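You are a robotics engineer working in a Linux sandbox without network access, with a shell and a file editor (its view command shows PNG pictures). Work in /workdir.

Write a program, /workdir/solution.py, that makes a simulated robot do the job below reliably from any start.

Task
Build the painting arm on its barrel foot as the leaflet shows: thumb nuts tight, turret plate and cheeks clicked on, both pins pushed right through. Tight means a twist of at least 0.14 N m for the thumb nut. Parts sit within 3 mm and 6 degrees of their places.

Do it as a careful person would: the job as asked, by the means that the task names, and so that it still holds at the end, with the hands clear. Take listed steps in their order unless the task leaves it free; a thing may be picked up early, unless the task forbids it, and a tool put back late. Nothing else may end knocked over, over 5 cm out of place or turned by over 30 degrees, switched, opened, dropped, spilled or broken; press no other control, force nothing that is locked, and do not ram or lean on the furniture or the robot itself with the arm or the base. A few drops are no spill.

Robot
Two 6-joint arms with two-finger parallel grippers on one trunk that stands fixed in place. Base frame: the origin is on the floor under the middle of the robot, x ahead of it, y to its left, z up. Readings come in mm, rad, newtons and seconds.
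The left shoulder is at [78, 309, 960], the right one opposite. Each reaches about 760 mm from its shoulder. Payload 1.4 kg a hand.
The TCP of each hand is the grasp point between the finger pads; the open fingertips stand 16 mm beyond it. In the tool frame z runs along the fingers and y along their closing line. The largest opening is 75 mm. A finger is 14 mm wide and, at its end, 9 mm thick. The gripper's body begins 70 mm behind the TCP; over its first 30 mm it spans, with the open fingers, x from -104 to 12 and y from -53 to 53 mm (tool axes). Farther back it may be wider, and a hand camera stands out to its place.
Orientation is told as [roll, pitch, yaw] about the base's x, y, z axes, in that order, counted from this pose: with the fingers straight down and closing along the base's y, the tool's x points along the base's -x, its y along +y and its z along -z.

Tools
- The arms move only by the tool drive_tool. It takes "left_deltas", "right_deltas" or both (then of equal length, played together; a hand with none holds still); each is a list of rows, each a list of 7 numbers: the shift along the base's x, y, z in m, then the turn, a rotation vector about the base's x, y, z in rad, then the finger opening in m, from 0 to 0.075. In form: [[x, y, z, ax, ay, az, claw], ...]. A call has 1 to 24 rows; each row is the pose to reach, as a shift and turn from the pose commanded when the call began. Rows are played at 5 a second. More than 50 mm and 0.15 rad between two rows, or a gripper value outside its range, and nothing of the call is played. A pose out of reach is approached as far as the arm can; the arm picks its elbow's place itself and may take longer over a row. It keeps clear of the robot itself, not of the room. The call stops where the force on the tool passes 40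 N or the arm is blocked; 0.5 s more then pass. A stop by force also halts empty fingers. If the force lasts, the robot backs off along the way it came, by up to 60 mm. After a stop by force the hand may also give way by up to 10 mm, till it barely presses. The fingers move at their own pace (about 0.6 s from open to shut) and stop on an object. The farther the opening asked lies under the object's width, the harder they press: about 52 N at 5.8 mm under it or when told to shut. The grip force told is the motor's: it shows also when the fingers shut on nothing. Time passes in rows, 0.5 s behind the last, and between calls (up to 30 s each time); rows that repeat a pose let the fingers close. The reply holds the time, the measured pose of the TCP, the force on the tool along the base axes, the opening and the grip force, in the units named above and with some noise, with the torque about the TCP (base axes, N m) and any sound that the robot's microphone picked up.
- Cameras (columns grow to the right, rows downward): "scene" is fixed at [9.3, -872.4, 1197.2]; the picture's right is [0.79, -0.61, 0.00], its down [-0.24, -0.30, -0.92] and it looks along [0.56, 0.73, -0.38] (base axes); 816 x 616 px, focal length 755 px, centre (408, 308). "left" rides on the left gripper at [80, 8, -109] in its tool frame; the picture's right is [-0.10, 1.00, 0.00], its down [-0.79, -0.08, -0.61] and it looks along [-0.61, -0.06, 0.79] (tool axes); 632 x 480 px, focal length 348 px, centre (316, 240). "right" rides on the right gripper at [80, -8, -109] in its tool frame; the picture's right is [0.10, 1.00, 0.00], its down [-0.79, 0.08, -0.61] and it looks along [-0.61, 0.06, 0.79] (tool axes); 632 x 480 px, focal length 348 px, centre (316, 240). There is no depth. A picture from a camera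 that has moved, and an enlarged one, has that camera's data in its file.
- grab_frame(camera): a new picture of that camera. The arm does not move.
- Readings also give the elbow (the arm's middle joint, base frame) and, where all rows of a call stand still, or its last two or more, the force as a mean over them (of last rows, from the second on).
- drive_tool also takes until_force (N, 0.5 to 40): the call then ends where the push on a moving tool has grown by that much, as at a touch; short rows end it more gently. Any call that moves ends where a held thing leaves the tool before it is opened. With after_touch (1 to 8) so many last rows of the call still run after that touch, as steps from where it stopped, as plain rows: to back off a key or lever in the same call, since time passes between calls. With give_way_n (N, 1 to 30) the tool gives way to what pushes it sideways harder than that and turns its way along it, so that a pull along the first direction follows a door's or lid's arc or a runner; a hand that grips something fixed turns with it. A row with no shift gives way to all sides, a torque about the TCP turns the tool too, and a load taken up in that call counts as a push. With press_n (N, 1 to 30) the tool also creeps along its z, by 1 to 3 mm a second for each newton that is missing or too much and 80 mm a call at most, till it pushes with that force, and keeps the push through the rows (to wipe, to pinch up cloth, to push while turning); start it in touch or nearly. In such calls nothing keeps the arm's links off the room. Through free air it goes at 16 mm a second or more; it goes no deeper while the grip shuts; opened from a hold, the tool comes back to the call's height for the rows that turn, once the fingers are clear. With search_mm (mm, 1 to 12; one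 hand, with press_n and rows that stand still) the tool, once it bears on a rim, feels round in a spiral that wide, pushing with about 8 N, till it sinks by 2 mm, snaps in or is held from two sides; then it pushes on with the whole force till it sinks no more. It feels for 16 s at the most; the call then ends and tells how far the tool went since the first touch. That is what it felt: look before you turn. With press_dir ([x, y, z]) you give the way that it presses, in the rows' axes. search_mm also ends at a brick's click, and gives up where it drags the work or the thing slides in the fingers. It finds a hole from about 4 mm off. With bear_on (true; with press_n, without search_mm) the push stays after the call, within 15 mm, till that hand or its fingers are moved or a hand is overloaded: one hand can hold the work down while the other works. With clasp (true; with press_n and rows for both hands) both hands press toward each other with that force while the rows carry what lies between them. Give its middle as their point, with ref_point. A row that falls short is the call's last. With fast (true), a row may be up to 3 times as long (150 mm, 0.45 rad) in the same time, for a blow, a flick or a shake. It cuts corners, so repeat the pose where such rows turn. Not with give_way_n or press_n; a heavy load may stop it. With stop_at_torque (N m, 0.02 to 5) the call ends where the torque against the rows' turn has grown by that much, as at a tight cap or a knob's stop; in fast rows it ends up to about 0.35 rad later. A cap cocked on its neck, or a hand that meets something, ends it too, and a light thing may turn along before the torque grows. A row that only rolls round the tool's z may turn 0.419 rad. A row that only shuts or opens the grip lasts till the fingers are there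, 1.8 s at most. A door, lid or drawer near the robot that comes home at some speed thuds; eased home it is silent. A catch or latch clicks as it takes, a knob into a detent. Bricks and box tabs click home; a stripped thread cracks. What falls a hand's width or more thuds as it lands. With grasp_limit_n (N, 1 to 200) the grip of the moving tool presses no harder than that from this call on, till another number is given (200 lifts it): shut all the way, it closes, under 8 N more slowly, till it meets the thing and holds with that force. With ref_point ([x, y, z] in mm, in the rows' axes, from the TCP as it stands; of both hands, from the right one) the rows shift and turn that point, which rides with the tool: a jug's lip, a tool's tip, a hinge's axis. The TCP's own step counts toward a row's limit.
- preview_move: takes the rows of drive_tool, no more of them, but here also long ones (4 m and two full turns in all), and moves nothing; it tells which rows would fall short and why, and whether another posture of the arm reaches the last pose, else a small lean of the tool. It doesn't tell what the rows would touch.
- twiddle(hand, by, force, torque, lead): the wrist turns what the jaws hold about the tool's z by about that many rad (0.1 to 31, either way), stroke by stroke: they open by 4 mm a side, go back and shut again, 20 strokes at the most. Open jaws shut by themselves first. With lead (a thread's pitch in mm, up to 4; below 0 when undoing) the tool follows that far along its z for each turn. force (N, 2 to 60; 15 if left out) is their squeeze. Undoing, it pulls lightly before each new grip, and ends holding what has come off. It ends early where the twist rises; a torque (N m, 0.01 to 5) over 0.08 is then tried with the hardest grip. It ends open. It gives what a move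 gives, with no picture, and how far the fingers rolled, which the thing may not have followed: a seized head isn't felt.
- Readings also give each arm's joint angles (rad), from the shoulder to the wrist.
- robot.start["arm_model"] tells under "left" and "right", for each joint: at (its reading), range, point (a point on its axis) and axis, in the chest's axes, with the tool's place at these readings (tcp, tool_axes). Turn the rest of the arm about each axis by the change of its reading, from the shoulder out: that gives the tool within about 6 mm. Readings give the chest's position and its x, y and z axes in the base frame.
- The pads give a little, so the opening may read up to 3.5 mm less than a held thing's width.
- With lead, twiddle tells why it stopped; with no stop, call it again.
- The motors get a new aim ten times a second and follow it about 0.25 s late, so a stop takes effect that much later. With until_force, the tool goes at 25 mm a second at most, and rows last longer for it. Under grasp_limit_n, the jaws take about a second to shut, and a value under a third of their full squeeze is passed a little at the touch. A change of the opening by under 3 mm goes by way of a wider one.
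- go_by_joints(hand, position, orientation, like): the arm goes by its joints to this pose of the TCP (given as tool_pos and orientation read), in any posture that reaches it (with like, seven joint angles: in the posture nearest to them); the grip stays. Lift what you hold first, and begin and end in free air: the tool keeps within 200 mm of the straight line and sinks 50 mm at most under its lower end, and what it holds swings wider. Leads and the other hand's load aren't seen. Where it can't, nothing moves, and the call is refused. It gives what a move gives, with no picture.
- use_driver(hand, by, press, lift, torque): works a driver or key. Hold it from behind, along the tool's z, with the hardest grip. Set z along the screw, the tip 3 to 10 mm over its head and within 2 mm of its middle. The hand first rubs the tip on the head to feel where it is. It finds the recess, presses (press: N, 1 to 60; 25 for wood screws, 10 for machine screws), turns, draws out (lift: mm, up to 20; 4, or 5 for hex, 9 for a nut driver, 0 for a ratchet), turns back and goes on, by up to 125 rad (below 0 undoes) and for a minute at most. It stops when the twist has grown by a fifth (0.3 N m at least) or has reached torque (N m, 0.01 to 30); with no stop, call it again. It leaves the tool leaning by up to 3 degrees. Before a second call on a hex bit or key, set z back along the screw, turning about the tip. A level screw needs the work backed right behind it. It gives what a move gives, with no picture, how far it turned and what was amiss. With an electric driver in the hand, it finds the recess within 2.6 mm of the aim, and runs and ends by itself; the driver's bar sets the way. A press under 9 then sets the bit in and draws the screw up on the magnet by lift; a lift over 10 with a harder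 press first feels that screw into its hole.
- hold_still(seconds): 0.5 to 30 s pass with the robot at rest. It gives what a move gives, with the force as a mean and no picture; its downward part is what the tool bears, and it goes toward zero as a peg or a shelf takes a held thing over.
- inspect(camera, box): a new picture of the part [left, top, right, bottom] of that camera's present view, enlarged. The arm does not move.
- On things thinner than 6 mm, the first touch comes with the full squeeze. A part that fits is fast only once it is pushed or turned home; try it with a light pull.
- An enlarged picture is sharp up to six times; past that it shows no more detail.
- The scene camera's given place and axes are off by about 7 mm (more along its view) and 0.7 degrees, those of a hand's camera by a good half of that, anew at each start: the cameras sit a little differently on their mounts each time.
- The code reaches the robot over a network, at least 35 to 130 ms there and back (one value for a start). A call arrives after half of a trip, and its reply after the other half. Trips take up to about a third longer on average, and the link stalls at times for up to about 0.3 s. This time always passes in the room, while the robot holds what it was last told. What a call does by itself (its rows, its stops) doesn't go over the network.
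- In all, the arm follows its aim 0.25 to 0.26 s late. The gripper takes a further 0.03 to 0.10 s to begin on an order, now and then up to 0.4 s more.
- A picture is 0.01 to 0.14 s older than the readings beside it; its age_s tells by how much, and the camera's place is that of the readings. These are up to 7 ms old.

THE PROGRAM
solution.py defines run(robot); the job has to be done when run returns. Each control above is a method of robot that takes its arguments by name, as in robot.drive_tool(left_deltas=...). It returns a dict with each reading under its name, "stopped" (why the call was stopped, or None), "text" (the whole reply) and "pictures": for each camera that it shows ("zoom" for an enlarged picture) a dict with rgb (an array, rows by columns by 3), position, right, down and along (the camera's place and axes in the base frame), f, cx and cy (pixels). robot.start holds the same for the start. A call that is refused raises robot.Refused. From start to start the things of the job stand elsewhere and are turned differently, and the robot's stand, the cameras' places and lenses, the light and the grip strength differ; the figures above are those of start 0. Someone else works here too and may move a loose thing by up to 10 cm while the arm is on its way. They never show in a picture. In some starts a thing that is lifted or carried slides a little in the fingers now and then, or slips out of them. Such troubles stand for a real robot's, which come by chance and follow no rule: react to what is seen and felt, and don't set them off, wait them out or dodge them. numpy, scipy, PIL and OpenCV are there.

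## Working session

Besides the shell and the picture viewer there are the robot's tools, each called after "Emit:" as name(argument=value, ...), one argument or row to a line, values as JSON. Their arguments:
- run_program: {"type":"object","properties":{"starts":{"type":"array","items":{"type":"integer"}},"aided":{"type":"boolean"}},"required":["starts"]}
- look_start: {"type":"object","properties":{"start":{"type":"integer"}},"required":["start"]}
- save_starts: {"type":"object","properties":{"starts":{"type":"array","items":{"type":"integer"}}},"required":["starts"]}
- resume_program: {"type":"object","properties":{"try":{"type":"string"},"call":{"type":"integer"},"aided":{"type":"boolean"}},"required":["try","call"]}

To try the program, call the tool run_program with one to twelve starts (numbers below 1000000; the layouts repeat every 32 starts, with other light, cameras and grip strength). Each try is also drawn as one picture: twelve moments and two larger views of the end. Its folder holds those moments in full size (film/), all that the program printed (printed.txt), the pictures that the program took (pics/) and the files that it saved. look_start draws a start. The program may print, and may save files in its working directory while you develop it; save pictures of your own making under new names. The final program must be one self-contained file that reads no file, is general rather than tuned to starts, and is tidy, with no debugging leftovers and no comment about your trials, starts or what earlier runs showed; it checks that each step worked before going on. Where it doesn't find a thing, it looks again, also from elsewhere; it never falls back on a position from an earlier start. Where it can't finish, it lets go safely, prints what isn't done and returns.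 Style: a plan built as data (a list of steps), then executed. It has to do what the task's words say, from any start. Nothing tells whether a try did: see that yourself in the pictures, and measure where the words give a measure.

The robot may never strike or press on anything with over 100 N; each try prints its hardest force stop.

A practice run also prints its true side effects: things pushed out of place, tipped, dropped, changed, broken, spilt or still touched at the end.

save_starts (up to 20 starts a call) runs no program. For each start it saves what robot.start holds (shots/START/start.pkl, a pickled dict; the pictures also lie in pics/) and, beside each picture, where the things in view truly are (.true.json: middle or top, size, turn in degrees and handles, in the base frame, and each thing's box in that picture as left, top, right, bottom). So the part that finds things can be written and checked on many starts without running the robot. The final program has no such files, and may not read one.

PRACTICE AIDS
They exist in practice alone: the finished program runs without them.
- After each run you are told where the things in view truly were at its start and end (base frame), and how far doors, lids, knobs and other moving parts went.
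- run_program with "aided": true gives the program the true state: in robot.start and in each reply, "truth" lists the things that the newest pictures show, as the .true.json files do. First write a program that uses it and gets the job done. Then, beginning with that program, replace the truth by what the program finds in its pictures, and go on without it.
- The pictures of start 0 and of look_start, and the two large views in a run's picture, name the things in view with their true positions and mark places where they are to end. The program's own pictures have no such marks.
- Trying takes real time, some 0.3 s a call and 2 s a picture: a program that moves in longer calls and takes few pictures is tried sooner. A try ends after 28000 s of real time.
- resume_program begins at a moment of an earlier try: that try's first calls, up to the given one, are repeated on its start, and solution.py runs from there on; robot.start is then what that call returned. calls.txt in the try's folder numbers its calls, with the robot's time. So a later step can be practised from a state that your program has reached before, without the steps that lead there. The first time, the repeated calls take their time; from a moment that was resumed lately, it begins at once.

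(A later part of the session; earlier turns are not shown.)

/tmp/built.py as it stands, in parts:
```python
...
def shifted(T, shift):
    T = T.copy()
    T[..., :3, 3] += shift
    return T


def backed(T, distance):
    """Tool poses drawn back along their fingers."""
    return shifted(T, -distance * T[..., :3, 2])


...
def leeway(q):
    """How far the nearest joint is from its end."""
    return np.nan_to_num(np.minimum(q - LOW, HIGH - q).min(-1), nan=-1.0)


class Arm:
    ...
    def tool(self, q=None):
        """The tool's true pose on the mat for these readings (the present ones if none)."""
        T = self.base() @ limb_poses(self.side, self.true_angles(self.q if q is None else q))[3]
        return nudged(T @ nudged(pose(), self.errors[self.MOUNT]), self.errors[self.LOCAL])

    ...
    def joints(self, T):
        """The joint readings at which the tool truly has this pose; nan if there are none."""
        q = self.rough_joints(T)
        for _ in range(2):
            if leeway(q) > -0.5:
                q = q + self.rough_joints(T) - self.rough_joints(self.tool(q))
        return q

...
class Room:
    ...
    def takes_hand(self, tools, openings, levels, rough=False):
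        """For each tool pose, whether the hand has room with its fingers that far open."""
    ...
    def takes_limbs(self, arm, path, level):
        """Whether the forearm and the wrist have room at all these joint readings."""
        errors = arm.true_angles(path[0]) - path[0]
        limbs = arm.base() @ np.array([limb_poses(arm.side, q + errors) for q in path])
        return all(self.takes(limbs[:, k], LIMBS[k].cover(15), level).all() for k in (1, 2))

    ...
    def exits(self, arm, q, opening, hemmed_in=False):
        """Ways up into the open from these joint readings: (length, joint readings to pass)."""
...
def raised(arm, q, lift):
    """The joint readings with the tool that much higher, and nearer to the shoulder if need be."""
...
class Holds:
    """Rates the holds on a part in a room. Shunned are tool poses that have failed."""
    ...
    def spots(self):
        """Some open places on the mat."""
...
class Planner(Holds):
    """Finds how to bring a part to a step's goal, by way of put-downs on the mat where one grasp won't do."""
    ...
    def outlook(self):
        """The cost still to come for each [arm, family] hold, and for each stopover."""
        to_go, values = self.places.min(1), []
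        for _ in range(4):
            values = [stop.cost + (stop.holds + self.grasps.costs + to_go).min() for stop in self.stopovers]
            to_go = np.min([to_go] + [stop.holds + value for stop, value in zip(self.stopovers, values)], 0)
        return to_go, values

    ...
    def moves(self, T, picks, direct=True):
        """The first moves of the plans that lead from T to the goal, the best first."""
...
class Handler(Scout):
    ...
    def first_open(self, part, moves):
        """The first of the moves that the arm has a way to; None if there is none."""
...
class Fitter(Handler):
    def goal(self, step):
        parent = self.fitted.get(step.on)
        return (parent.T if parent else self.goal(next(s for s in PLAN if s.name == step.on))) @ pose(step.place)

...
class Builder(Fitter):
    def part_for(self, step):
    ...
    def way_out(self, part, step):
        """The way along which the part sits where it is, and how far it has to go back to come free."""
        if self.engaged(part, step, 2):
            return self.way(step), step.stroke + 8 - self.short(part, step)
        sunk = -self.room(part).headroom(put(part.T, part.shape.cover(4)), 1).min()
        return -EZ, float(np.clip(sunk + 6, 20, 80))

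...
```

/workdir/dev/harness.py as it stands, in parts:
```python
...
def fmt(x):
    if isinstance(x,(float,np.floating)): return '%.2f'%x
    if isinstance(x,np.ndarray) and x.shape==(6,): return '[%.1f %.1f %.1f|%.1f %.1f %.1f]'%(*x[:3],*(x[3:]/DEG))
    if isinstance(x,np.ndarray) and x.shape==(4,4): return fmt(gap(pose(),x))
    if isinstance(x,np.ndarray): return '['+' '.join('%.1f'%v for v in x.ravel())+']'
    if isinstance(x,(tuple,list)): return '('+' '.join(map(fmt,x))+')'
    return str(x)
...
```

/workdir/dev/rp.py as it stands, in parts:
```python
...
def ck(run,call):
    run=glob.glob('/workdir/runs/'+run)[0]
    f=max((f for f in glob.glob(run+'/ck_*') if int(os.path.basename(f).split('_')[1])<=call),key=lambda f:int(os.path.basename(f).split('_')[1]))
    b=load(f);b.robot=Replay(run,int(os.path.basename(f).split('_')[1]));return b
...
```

```bash
cd /workdir && cat > dev/t_a.py <<'EOF'
from rp import *
b=ck('033_start30',861);step=[s for s in PLAN if s.name=='near thumb nut'][0]
p=b.part_for(step);print(fmt(p.T));room=b.room(p)
pl=Planner(room,b.arms,step,b.goal(step),[])
print('places',np.isfinite(pl.places).sum((1,2)),pl.places.min())
picks=Holds(room,b.arms,p.kind).at(p.T);print('picks',np.isfinite(picks).sum((1,2)))
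print('spots',[fmt(s) for s in pl.spots()]);print('rests',[(fmt(r),round(l,2)) for r,l in p.kind.rests])
tg,vals=pl.outlook()
for s,v in zip(pl.stopovers,vals):
    if np.isfinite(s.holds).any(): print(fmt(s.T),np.isfinite(s.holds).sum(1),round(v,1),round((picks.min(1)+s.holds).min(),1)) if s.T[2,2]**2>.5 or np.isfinite(v) or np.isfinite((picks.min(1)+s.holds).min()) else 0
print(len(pl.stopovers))
EOF
cat > dev/t_b.py <<'EOF'
from rp import *
b=ck('033_start216',1718)
for arm in b.arms:
    print(arm.hand,fmt(arm.tool()),arm.q.round(2),'leeway',leeway(arm.q),arm.width,arm.tool()[:3,2].round(2))
room=b.room()
arm=[a for a in b.arms if norm(gap(a.tool(),a.tool(PARKED))[:3])>60][0]
q=arm.q[None]
for lv in (SCANT,TIGHT,ROOMY,WIDE): print(lv,room.takes_hand(arm.tool()[None],arm.width,lv),room.takes_limbs(arm,q,lv[3]))
print([(round(l),len(o)) for l,o in room.exits(arm,arm.q,arm.width,True)])
for lift in (30,60,100,150,220): print(lift,raised(arm,arm.q,lift))
print('backed',arm.joints(backed(arm.tool(),30)),arm.joints(shifted(backed(arm.tool(),30),25*EZ)))
b=ck('033_start204',995);step=[s for s in PLAN if s.name=='turret plate'][0]
p=b.part_for(step);room=b.room(p);pl=Planner(room,b.arms,step,b.goal(step),[])
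picks=Holds(room,b.arms,p.kind).at(p.T,*b.way_out(p,step));print('turret places',np.isfinite(pl.places).sum((1,2)),'picks',np.isfinite(picks).sum((1,2)),picks.min())
print('rests',[(fmt(r),round(l,2)) for r,l in p.kind.rests])
for m in itertools.islice(pl.moves(p.T,picks),6): print(m.purpose,m.arm.hand,m.cost,fmt(p.T@m.grasp),fmt(m.rest),b.first_open(p,[m]) is not None)
EOF
(python dev/t_a.py > /tmp/a.txt 2>&1 &); python dev/t_b.py; sleep 2; head -40 /tmp/a.txt; tail -1 /tmp/a.txt; sed -n 1,110p src/20_kit.py | grep -n -A32 'def rests'; awk '$1>=343 && $1<=378' runs/033_start209/log.txt | grep 'FOUND\|LOST\|find'; awk '$1>=1587 && $1<=1689' runs/033_start29/log.txt | grep 'FOUND\|LOST\|plan\|put down'
```

```text
right [3.7 -40.9 188.5|-81.3 -81.0 -59.0] [-0.02  1.17  0.81  1.3   0.3   1.42] leeway 0.236 17.2 [-0.02  0.96 -0.29]
left [-213.5 543.9 422.0|-29.2 133.2 11.3] [-0.46 -0.13  1.27  1.22  1.56 -0.01] leeway 0.31800000000000006 37.7 [ 0.64  0.29 -0.72]
(0, 0, 1, 1) [ True] True
(0, 1, 2, 2) [False] True
(1, 2, 3, 2) [False] True
(4, 4, 4, 3) [False] True
[(0, 0), (30, 1)]
30 [-0.02  1.14  0.75  1.39  0.3   1.42]
60 [-0.04  1.03  0.85  1.44  0.31  1.38]
100 None
150 None
220 None
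backed [-0.08  1.3   0.53  1.63  0.32  1.24] [-0.08   nan   nan   nan  0.33  1.23]
turret places [ 0 18] picks [0 0] inf
rests [('[5.0 -6.5 28.5|-0.0 -90.0 -0.0]', np.float64(0.17)), ('[0.0 5.0 32.5|90.0 0.0 0.0]', np.float64(0.13)), ('[0.0 -6.5 0.0|0.0 0.0 0.0]', np.float64(1.4)), ('[0.0 6.5 9.9|180.0 0.0 0.0]', np.float64(1.4)), ('[0.0 -5.0 45.5|-90.0 -0.0 -0.0]', np.float64(0.13)), ('[-5.0 -6.5 28.5|0.0 90.0 0.0]', np.float64(0.17))]
[-94.5 267.5 13.0|-165.9 69.2 1.3]
places [1674 1974] 0.11372327659172596
picks [  0 334]
spots ['[-13.0 -203.5 0.0]', '[-113.5 252.5 0.0]', '[-4.0 -283.0 0.0]', '[-121.0 173.0 0.0]', '[3.5 -125.5 0.0]', '[-116.5 93.5 0.0]']
rests [('[7.3 0.0 9.6|-0.0 -90.0 -0.0]', np.float64(0.13)), ('[0.0 0.0 0.0|0.0 0.0 0.0]', np.float64(0.67)), ('[0.0 0.0 13.0|180.0 0.0 0.0]', np.float64(1.04))]
[-6.5 -203.5 9.6|-0.0 -90.0 -0.0] [78 18] 6.5 inf
[-7.4 -200.2 9.6|23.5 -87.8 23.5] [74  0] 6.5 inf
[-9.8 -197.9 9.6|46.7 -80.9 46.7] [78  0] 6.6 inf
[-13.0 -197.0 9.6|69.3 -69.3 69.3] [116   0] 6.6 inf
[-16.2 -197.9 9.6|90.7 -52.4 90.7] [138  30] 6.4 inf
[-18.6 -200.2 9.6|110.4 -29.6 110.4] [66 30] 10.8 inf
[-19.5 -203.5 9.6|127.3 -0.0 127.3] [78 18] 6.6 inf
[-18.6 -206.8 9.6|-110.4 -29.6 -110.4] [76  0] 6.7 inf
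[-16.2 -209.1 9.6|-90.7 -52.4 -90.7] [74  0] 6.6 inf
[-13.0 -210.0 9.6|-69.3 -69.3 -69.3] [116   0] 6.3 inf
[-9.7 -209.1 9.6|-46.7 -80.9 -46.7] [138  30] 6.4 inf
[-7.4 -206.8 9.6|-23.5 -87.8 -23.5] [70 30] 6.6 inf
[-107.0 252.5 9.6|-0.0 -90.0 -0.0] [ 0 56] 10.8 inf
[-107.9 255.8 9.6|23.5 -87.8 23.5] [ 0 68] 7.2 inf
[-110.2 258.1 9.6|46.7 -80.9 46.7] [  0 126] 6.4 inf
[-113.5 259.0 9.6|69.3 -69.3 69.3] [  6 150] 6.4 inf
[-116.8 258.1 9.6|90.7 -52.4 90.7] [  0 124] 6.5 inf
[-119.1 255.8 9.6|110.4 -29.6 110.4] [ 0 90] 6.3 inf
[-120.0 252.5 9.6|127.3 -0.0 127.3] [ 0 58] 6.8 inf
[-119.1 249.2 9.6|-110.4 -29.6 -110.4] [ 0 68] 8.2 inf
[-116.8 246.9 9.6|-90.7 -52.4 -90.7] [  0 126] 6.3 inf
[-113.5 246.0 9.6|-69.3 -69.3 -69.3] [  6 146] 6.4 inf
[-110.2 246.9 9.6|-46.7 -80.9 -46.7] [  0 124] 6.4 inf
[-107.9 249.2 9.6|-23.5 -87.8 -23.5] [ 0 90] 7.2 inf
[2.5 -283.0 9.6|-0.0 -90.0 -0.0] [26  0] 6.5 inf
[1.6 -279.8 9.6|23.5 -87.8 23.5] [70  0] 6.5 inf
[-0.8 -277.4 9.6|46.7 -80.9 46.7] [60  0] 10.9 inf
[-4.0 -276.5 9.6|69.3 -69.3 69.3] [158   0] 6.4 inf
[-7.2 -277.4 9.6|90.7 -52.4 90.7] [112   6] 6.5 inf
[-9.6 -279.8 9.6|110.4 -29.6 110.4] [6 0] 12.3 inf
[-10.5 -283.0 9.6|127.3 -0.0 127.3] [24  0] 12.1 inf
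[-9.6 -286.2 9.6|-110.4 -29.6 -110.4] [72  0] 6.5 inf
[-7.3 -288.6 9.6|-90.7 -52.4 -90.7] [60  0] 6.5 inf
[-4.0 -289.5 9.6|-69.3 -69.3 -69.3] [154   0] 6.3 inf
[-0.7 -288.6 9.6|-46.7 -80.9 -46.7] [110   6] 6.4 inf
84
68:    def rests(self):
69-        """The ways it can lie on a level at z = 0, each with the lean that would tip it."""
70-        hull, rests, downs = ConvexHull(self.shape.corners), [], []
71-        for plane in np.unique(hull.equations.round(3) + 0.0, axis=0):
72-            T = pose(R=aligning(plane[:3], -EZ) if plane[2] < 0.999 else rx(np.pi))
73-            corners = put(T, self.shape.corners) - put(T, self.middle)
74-            height = -corners[:, 2].min()
75-            foot = corners[corners[:, 2] < 0.3 - height, :2]
76-            lean = np.arctan2(-ConvexHull(foot, qhull_options="QJ").equations[:, 2].max(), height)
77-            if lean > 4 * DEG and not any(angle(V[:3, :3] @ plane[:3], d) < 0.14 for d in downs for V in self.variants):
78-                downs.append(plane[:3])
79-                rests.append((shifted(T, height * EZ - put(T, self.middle)), lean))
80-        return rests
81-
82-
83-def pin(colour, length):
84-    head = prism(circle(0, 0, 7.55, 8, np.pi / 8), -12, 0, 0)
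85-    shaft = turned(0, 0, [(3, 0), (3, length - 2.4), (1.4, length)], 0)
86-    grips = across(EY, 14, (-7, 0, 0), (-9, 0, 0))
87-    return Kind(colour, [head, shaft], [], grips, turns(8, EX), 0.8, slice(1))
88-
89-
90-def forearm():
91-    def bar(*outline):
92-        return prism(outline, -3.85, 3.85, 0)
93-
94-    bodies = [box(-9.85, 9.85, 16.1, 57.7, -16.7, 11.9), bar(*rect(-12.35, 12.35, -11.8, 10.1)),
95-              bar((12.35, 10.1), (16.1, 10.1), (16.1, -16.7), (13.4, -16.7), (12.35, -15.7)),
96-              bar((-12.35, 10.1), (-16.9, 10.1), (-51.9, 8.3), (-51.9, -13.1), (-16.9, -16.7), (-13.4, -16.7),
97-                  (-12.35, -15.7)),
98-              bar((-51.9, 2.1), (-93.8, 2.1), (-93.8, -8.7), (-51.9, -13.1)),
99-              bar((-89.85, 2.1), (-77.95, 2.1), (-77.95, 20.5), (-79, 21.6), (-88.8, 21.6), (-89.85, 20.5))]
100-    marks = through(circle(0, 0, 3.25), -3.85, 3.85, 0) + through(rect(22, 52.2, -8.9, 5.3), -9.85, 9.85, 0)
361 LOST BRIDGE [0.1 -3.1 116.9|-0.4 -0.1 -0.3]
378 find BRIDGE [-58.6 115.8 -6.0] 0 0.00 0.00 [0.0 0.0 0.0|0.0 0.0 0.0]
378 find BRIDGE [27.5 84.2 6.0] 0 0.05 90.02 [28.9 88.6 2.3|-16.3 2.3 0.6]
378 find BRIDGE [-10.1 116.0 -6.0] 0 0.00 0.00 [0.0 0.0 0.0|0.0 0.0 0.0]
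378 find BRIDGE [16.8 -113.9 -6.0] 0 0.00 0.00 [0.0 0.0 0.0|0.0 0.0 0.0]
378 find BRIDGE [-136.6 -209.4 6.0] 0 0.00 0.00 [0.0 0.0 0.0|0.0 0.0 0.0]
378 find BRIDGE [122.7 15.0 -0.2] 0 0.50 72.46 [104.5 15.0 -12.1|-0.0 0.0 89.9]
378 FOUND BRIDGE [104.5 15.0 -12.1|-0.0 0.0 89.9]
1587 plan tow left 3.58 57 67.00 None [67.6 190.2 19.2|77.3 119.0 -29.7]
1616 put down [-0.2 0.0 0.6|-0.1 0.3 -0.1] [-0.5 -0.0 1.1]
1623 LOST TURRET [-110.3 243.0 6.8|0.2 0.3 1.6]
1638 FOUND TURRET [-110.9 242.3 2.5|-3.0 0.2 0.8]
1638 plan fit left 5.02 57 57 None [-111.3 272.5 18.7|94.8 96.2 -47.4]
1689 plan fit left 1.54 36 36 None [-9.5 280.0 33.4|0.0 140.0 -0.0]
```

```bash
cd /workdir && python - <<'EOF'
import cv2,glob,numpy as np
ims=[]
for s in (209,204):
    f=sorted(glob.glob(f'runs/033_start{s}/film.png'))[0];im=cv2.imread(f);ims.append(im[600:1000,55:585])
cv2.imwrite('view/a.png',cv2.resize(np.hstack([i[120:380,100:420] for i in ims]),None,fx=2,fy=2,interpolation=cv2.INTER_CUBIC))
EOF
```

```text
(no output)
```

View /workdir/view/a.png

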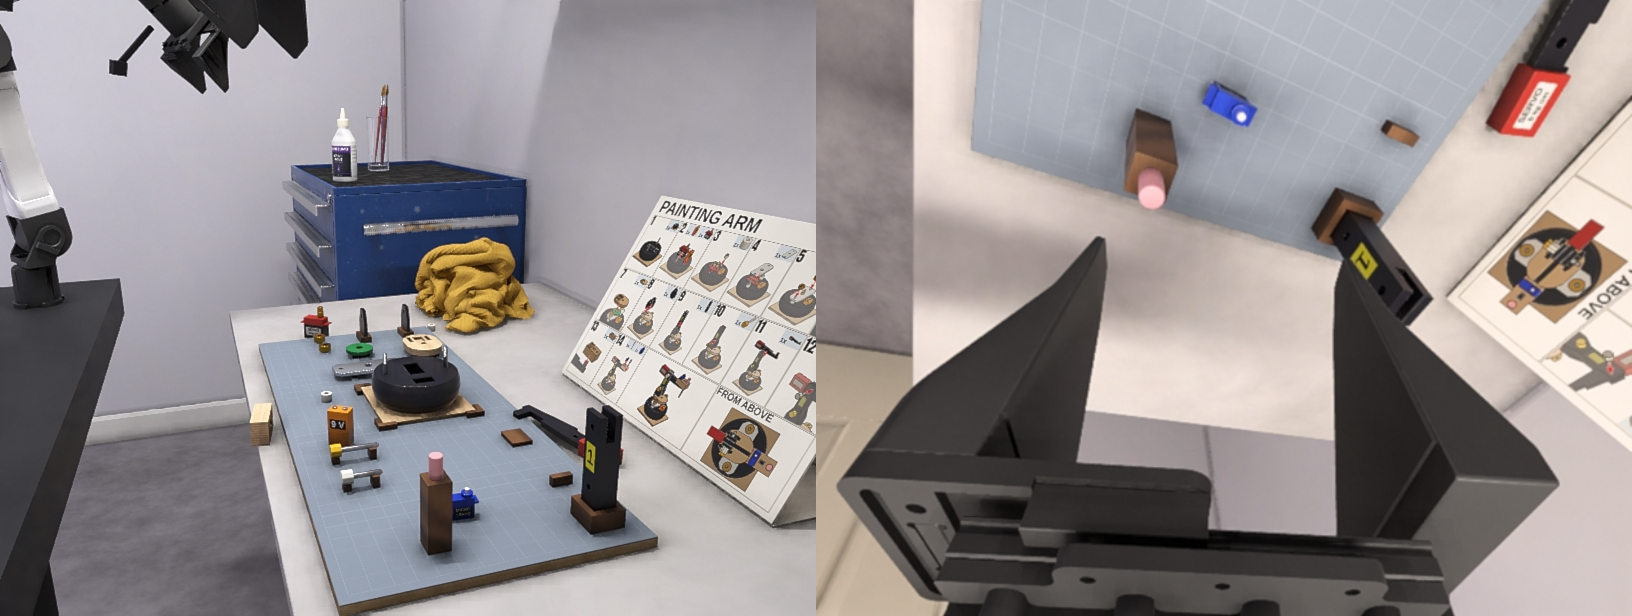

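```bash
cd /workdir && grep -v ' 9.6|' /tmp/a.txt | tail -n +6; cat >> dev/t_a.py <<'EOF'
print('====')
g=pl.grasps
tilt=lambda T:np.degrees(np.arccos(-(T@g.tools)[...,2,2].clip(-1,1)))
fam=np.isfinite(picks).any((0,1));print('pick tilts',sorted({round(t) for t in tilt(p.T)[0,fam]}))
ax=np.degrees(np.arccos(g.tools[0,:,2,2].clip(-1,1)))
print('pick fam',sorted({(round(a),round(T[2,3]+7*T[2,2],1)) for a,T in zip(ax[fam],g.tools[0,fam])}))
side=np.any([np.isfinite(s.holds).any(0) for s in pl.stopovers if abs(s.T[2,2])<.5],0)
print('side fam',sorted({round(a) for a in ax[side]}))
for s in pl.stopovers:
    if s.T[2,2]<-.5: print(fmt(s.T),[sorted({round(a) for a in ax[np.isfinite(h)]}) for h in s.holds])
EOF
python dev/t_a.py | sed -n '/====/,$p'; sed -n 1,66p src/20_kit.py; cat src/45_find.py | sed -n '108,262p'
```

```text
[-113.5 252.5 0.0|0.0 0.0 0.0] [ 4 56] 3.6 inf
[-4.0 -283.0 0.0|0.0 0.0 0.0] [56  4] 3.8 inf
[-121.0 173.0 0.0|0.0 0.0 0.0] [16 56] 3.6 inf
[3.5 -125.5 0.0|0.0 0.0 0.0] [56 28] 3.8 inf
[-116.5 93.5 0.0|0.0 0.0 0.0] [48 56] 3.6 inf
[-13.0 -203.5 13.0|180.0 0.0 0.0] [32  6] inf 2.2
[-113.5 252.5 13.0|180.0 0.0 0.0] [ 2 32] inf 0.1
[-4.0 -283.0 13.0|180.0 0.0 0.0] [32  2] inf 2.8
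[-121.0 173.0 13.0|180.0 0.0 0.0] [ 6 32] inf 0.1
[3.5 -125.5 13.0|180.0 0.0 0.0] [32 14] inf 0.8
[-116.5 93.5 13.0|180.0 0.0 0.0] [28 32] inf 0.1
84
====
pick tilts [1, 9, 11, 19, 21, 29, 31, 39, 41, 49, 51]
pick fam [(0, np.float64(-2.0)), (0, np.float64(0.5)), (0, np.float64(1.5)), (10, np.float64(-1.9)), (10, np.float64(0.6)), (10, np.float64(1.6)), (20, np.float64(-1.6)), (20, np.float64(0.7)), (30, np.float64(-1.1)), (40, np.float64(-0.5)), (50, np.float64(0.3))]
side fam [40, 50, 60, 70, 80, 90, 100, 110, 120, 130, 140]
[-13.0 -203.5 13.0|180.0 0.0 0.0] [[0, 10, 20, 30, 40, 50], [30, 40, 50]]
[-113.5 252.5 13.0|180.0 0.0 0.0] [[50], [0, 10, 20, 30, 40, 50]]
[-4.0 -283.0 13.0|180.0 0.0 0.0] [[0, 10, 20, 30, 40, 50], [50]]
[-121.0 173.0 13.0|180.0 0.0 0.0] [[30, 40, 50], [0, 10, 20, 30, 40, 50]]
[3.5 -125.5 13.0|180.0 0.0 0.0] [[0, 10, 20, 30, 40, 50], [20, 30, 40, 50]]
[-116.5 93.5 13.0|180.0 0.0 0.0] [[0, 10, 20, 30, 40, 50], [0, 10, 20, 30, 40, 50]]
# ---------------------------------------------------------------- the kit
# Places are in the mat's frame: its origin is on the mat under the barrel's middle, its axes lie as the
# robot's do. Each part's own frame is turned as it is in the finished arm.

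RANDOM = np.random.default_rng(0)
MAT_HEIGHT, TABLE, TABLE_EDGE = 752.0, -12.0, -214.0
MAKESHIFT = 1.0


def mirrored(body, *axes):
    bodies = [np.asarray(body, float)]
    for axis in axes:
        bodies += [b * np.where(np.arange(b.shape[1]) == axis, -1, 1) for b in bodies]
    return bodies


def through(outline, lo, hi, axis=2):
    return [mark(outline, lo, axis, -1), mark(outline, hi, axis, 1)]


def turns(count, axis=EZ):
    return [pose(R=rot(axis * 2 * np.pi * k / count)) for k in range(count)]


def either_way_up(variants, height):
    return variants + [pose((0, 0, height), rx(np.pi)) @ V for V in variants]


def across(axis, width, *points, cost=0.0):
    """Grips as (point between the pads, closing axis, width, cost), the better ones first."""
    return [(vec(*p), axis, width, cost + 0.1 * k) for k, p in enumerate(points)]


def by_the_tips(axis, width, *points):
    """Shallow grips, for a part that lies flat on the mat."""
    return [(vec(*p), axis, width, 0.9) for p in points]


def at_a_pinch(axis, width, *points):
    """Grips that only serve to get a part out of an awkward place."""
    return across(axis, width, *points, cost=MAKESHIFT)


class Kind:
    """A sort of part: its shape, colour, grips, and the turns that leave it looking the same."""

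    def __init__(self, colour, bodies, marks, grips, variants=None, step=1.0, tinted=slice(None)):
        self.colour, self.grips, self.variants = colour, grips, variants or turns(1)
        self.shape = Shape(bodies, marks, step)
        inside = RANDOM.uniform(self.shape.corners.min(0), self.shape.corners.max(0), (900, 3))
        inside = inside[self.shape.distance(inside) < -0.5][:150]
        in_colour = np.min([solid.distance(inside) for solid in self.shape.solids[tinted]], 0) < 0
        self.tinted, self.untinted = inside[in_colour], inside[~in_colour]
        self.tinted_corners = np.vstack([solid.corners for solid in self.shape.solids[tinted]])
        self.flips = []
        for axis in (0 * EX, EX, EY, EZ):
            flip = nudged(pose(), np.r_[0, 0, 0, np.pi * axis], self.shape.centre)
            if not any(np.allclose((known @ V)[:3, :3], flip[:3, :3]) for known in self.flips for V in self.variants):
                self.flips.append(flip)
        volumes = [ConvexHull(s.corners).volume for s in self.shape.solids]
        self.middle, self.bulk = np.average([s.corners.mean(0) for s in self.shape.solids], 0, volumes), sum(volumes)

    def symmetry(self, T):
        """In how many turns about the vertical it looks the same when it lies so."""
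        return sum(angle(T[2, :3], T[2, :3] @ V[:3, :3]) < 0.01 for V in self.variants)

def edge_maps(views, grounds, z):
    """For each of eight directions, a map of how clearly the views agree on an edge at that height, with a wide border."""
    maps, seen = np.zeros((8, *SHEET.shape[:2]), np.float32), 0.7
    for view, ground in zip(views, grounds):
        uv, weight = weighed(view, ground, SHEET + z * EZ)
        seen += weight
        for rows, columns in ndimage.find_objects((weight > 0).astype(int)):
            sheet = sample(view.lifted, uv[rows, columns])
            slopes = np.array([cv2.Sobel(sheet, -1, axis, 1 - axis) / 8 for axis in (0, 1)])
            steepness = norm(np.tensordot(circle(0, 0, 1, 16)[4:12].astype(np.float32), slopes, 1), axis=-1)
            clean = (steepness - 1.3 * np.roll(steepness, 4, 0) - 1).clip(0)
            maps[:, rows, columns] += weight[rows, columns] * clean / (clean + 4)
    return np.pad(ndimage.gaussian_filter(255 * maps / seen, (0, 0.8, 0.8)).astype(np.uint8), [(0, 0), (50, 50), (50, 50)])


def top_edges(shape, T):
    """Points and tangents of the level edges that show from above, in four groups by their direction and side."""
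    a, b = shape.n1 @ T[2, :3], shape.n2 @ T[2, :3]
    shown = np.where(shape.smooth, a * b < 0, np.maximum(a, b) > 0.3) & (np.abs(shape.tangents @ T[2, :3]) < 0.5)
    shown &= (shape.weights == 1) & ~hidden_by(placed([(shape, T)]), 2000 * EZ, put(T, shape.points))
    points, tangents = put(T, shape.points[shown]), shape.tangents[shown] @ T[:3, :3].T
    axis = np.abs(tangents[:, :2]).argmin(1)
    group = 2 * axis + (points[np.arange(len(points)), axis] > 0)
    groups = [np.flatnonzero(group == k) for k in np.unique(group)]
    return [(points[index], tangents[index]) for g in groups for index in [g[np.linspace(0, len(g) - 1, 12).astype(int)]]]


def outlined(kind, views, grounds, bodies):
    """Poses in which a part that lies flat would account for the most edges, whatever their colour."""
    maps_at = functools.cache(lambda z: edge_maps(views, grounds, z))
    floor, tried = -Room(bodies).headroom(SHEET, 0) - MARGINS[0], []
    best, chosen = np.zeros(floor.shape), np.zeros(floor.shape, int)
    for rest, level in itertools.product([rest for rest, lean in kind.rests if lean > 20 * DEG], (TABLE, 0, 8)):
        borne, edges = ndimage.maximum_filter(np.abs(floor - level) < 1, 7), top_edges(kind.shape, rest)
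        for yaw in np.arange(0, 359 / kind.symmetry(rest), min(20, 240 / kind.shape.radius)) * DEG:
            score = 0
            for points, tangents in edges:
                heights = np.rint((points[:, 2] + level) / 4) * 4
                directions = np.rint((np.arctan2(tangents[:, 1], tangents[:, 0]) + yaw) * 8 / np.pi).astype(int) % 8
                rows, columns = np.rint(points @ rz(yaw).T / 2 + 50).astype(int).T[:2]
                score += np.sqrt(sum((maps_at(z)[d, i:i + len(floor), j:j + floor.shape[1]]
                                      for z, d, i, j in zip(heights, directions, rows, columns)), np.uint16(0) * borne))
            chosen[borne & (score > best)] = len(tried)
            best = np.maximum(best, score * borne)
            tried.append(pose(level * EZ, rz(yaw)) @ rest)
    highest = (best == ndimage.maximum_filter(best, 7)) & (best > 0)
    summits = sorted(map(tuple, np.argwhere(highest)), key=lambda at: -best[at])
    return [shifted(tried[chosen[at]], SHEET[at]) for at in summits[:8]]


def laid(kind, T, ground, tips):
    """The part let down from T onto the ground, with that of the tips in which it lies lowest: (pose, tipped)."""
    middle = put(T, kind.middle)
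    points = (put(T, kind.shape.cover(5)) - middle) @ Rotation.from_rotvec(tips).as_matrix().swapaxes(1, 2)
    heights = -ground.headroom(points + middle * (1, 1, 0), 0).min(1) - MARGINS[0]
    best = (heights + 1.5 * norm(tips, axis=1)).argmin()
    return nudged(T, np.r_[0, 0, heights[best] - middle[2], tips[best]], middle), tips[best].any()


def ways_to_lie(kind, rest, spot, ground):
    """The poses with this side up in which the part's coloured middle is over the spot: [(pose, tipped)]."""
    found = []
    for yaw in np.arange(0, 359 / kind.symmetry(rest), min(20, 900 / kind.shape.radius)) * DEG:
        T = pose(R=rz(yaw)) @ rest
        T = shifted(T, (spot - put(T, kind.tinted.mean(0))) * (1, 1, 0))
        around = (put(T, kind.shape.cover(5)) - put(T, kind.middle)) * (1.15, 1.15, 0)
        floor = -ground.headroom(around + put(T, kind.middle) * (1, 1, 0), 0) - MARGINS[0]
        found += [(shifted(T, level * EZ), False) for level in {0, TABLE, floor.max().round()}
                  if (np.abs(floor - level) < 1).mean() > 0.35]
        if np.ptp(floor) > 1:
            axis = np.cross(unit((floor - floor.mean()).clip(-6, 6) @ around), EZ)
            found += [laid(kind, T, ground, tips) for tips in (TIPS, 12 * DEG * axis[None], 24 * DEG * axis[None])]
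    return found


def overlaps(kind, poses, spot, sights):
    """For each pose, how well the outline of the part's coloured piece matches the patches of that colour."""
    shares, corners = np.zeros(len(poses)), np.array([put(T, kind.tinted_corners) for T in poses])
    for view, _ in sights:
        scale = 24 * view.depth(spot) / view.f / (norm(np.ptp(kind.tinted_corners, axis=0)) / 2 + 5)
        window = view.pixel(spot) + (np.stack(np.meshgrid(range(48), range(48)), -1) - 24) / scale
        patch = sample(coloured(view, kind.colour), window) > 0
        for k, uv in enumerate((view.pixel(corners) - view.pixel(spot)) * scale + 24):
            drawn = cv2.fillConvexPoly(np.zeros((48, 48), np.uint8), cv2.convexHull(np.rint(uv).astype(np.int32)), 1)
            shares[k] += (drawn & patch).sum() / max((drawn | patch).sum(), 1)
    return shares / len(sights)


def lying_doubt(shift, turn, tipped):
    return spread((shift, shift, 0.6 * shift), 0.7 * turn) if tipped else spread((shift, shift, 0.3), (0.4, 0.4, turn))


def colour_match(kind, T, sights):
    """How well the views bear out the part's colours at that pose, from 0 to 1."""
    def share(points, *colours):
        return np.mean([np.max([sample(coloured(view, c), view.pixel(put(T, points))) for c in colours], 0)
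                        for view, _ in sights])

    if kind.colour == "red":
        return np.sqrt(share(kind.tinted, "red") * share(kind.untinted, "dark", "red"))
    return max(share(kind.tinted, kind.colour), 0.5 * (kind.colour == "white"))


def clearest(views, bodies, spot, radius, count=4):
    """The views that show the ball round the spot best, one for each standpoint, as (view, obstacles)."""
    around, ranked, chosen = np.r_[np.eye(3), -np.eye(3)[:2]], [], []
    for view in views:
        if view.shows(spot + 6 * around, 5).all():
            obstacles = view.obstacles(bodies, spot, radius)
            shown = 1 - hidden_by(obstacles, view.eye, spot + 9 * around + 4 * EZ).mean()
            whole = view.shows(spot + 0.7 * radius * around).all()
            if shown > 0.3:
                ranked.append((norm(view.eye - spot) / view.f / shown ** 2 * (1 if whole else 2), view, obstacles))
    for _, view, obstacles in sorted(ranked, key=lambda entry: entry[0]):
        if all(norm(view.eye - other.eye) > 30 for other, _ in chosen):
            chosen.append((view, obstacles))
    return chosen[:count]


def recognise(kind, spot, views, bodies, hints=()):
    """The best fit of a part of this kind whose coloured middle is near the spot; None if there is none."""
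    ground, guesses = Room(bodies), []
    sights = clearest(views, bodies, spot, norm(kind.shape.hull - kind.tinted.mean(0), axis=1).max() + 5)
    for ways in filter(None, (ways_to_lie(kind, rest, spot, ground) for rest, _ in kind.rests if sights)):
        matches = vec(*[colour_match(kind, T, sights) for T, _ in ways])
        matches *= (matches > 0.2) * (0.2 + overlaps(kind, [T for T, _ in ways], spot, sights))
        guesses += [(matches[k] * 0.97 ** rank, *ways[k]) for rank, k in enumerate(np.argsort(-matches)[:8])]
    guesses.sort(key=lambda guess: -guess[0])
    guesses = [(T, tipped) for match, T, tipped in guesses[:18] if match > 0.4 * guesses[0][0]]
    for T in hints if sights else ():
        guesses += [(T, False), (T, True), laid(kind, T, ground, TIPS)]
    fits = [judged(kind, T, tipped, 3.5, sights, ground, 60) for T, tipped in guesses]
    fits = [judged(kind, fit.T, fit.tipped, 1.5, sights, ground, 200) for fit in sorted(fits, key=lambda f: -f.score)[:3]]
    best = max(fits, key=lambda fit: fit.score, default=None)
    return best and (right_way_round(kind, best, sights, ground) if best.score > 0.15 else best)


def judged(kind, T, tipped, doubt, sights, ground, most):
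    """A fit whose score takes in the colours, and whether the part would lie so."""
    fit = fit_shape(kind.shape, T, lying_doubt(doubt, 3 * doubt, tipped), sights, most=most)
    sunk = np.abs(ground.headroom(put(fit.T, kind.shape.cover(5)), 0).min() + MARGINS[0]) if tipped else 0
    fit.evidence = fit.support * (1 - 0.2 / max(fit.score, 0.01))
    fit.score *= (0.6 + 0.4 * colour_match(kind, fit.T, sights)) * fit.support / (fit.support + 20)
    fit.tipped, fit.score = tipped, fit.score - 0.01 * min(sunk, 8)
    return fit


def right_way_round(kind, fit, sights, ground):
    """Of the half turns that give the part much the same outline, the one that the most edges bear out."""
    fits = [judged(kind, fit.T @ flip, fit.tipped, 1.2, sights, ground, 2000) for flip in kind.flips]
    log("flips", [(f.score, f.evidence) for f in fits])  # DEV
    return max(fits, key=lambda f: f.evidence)
```

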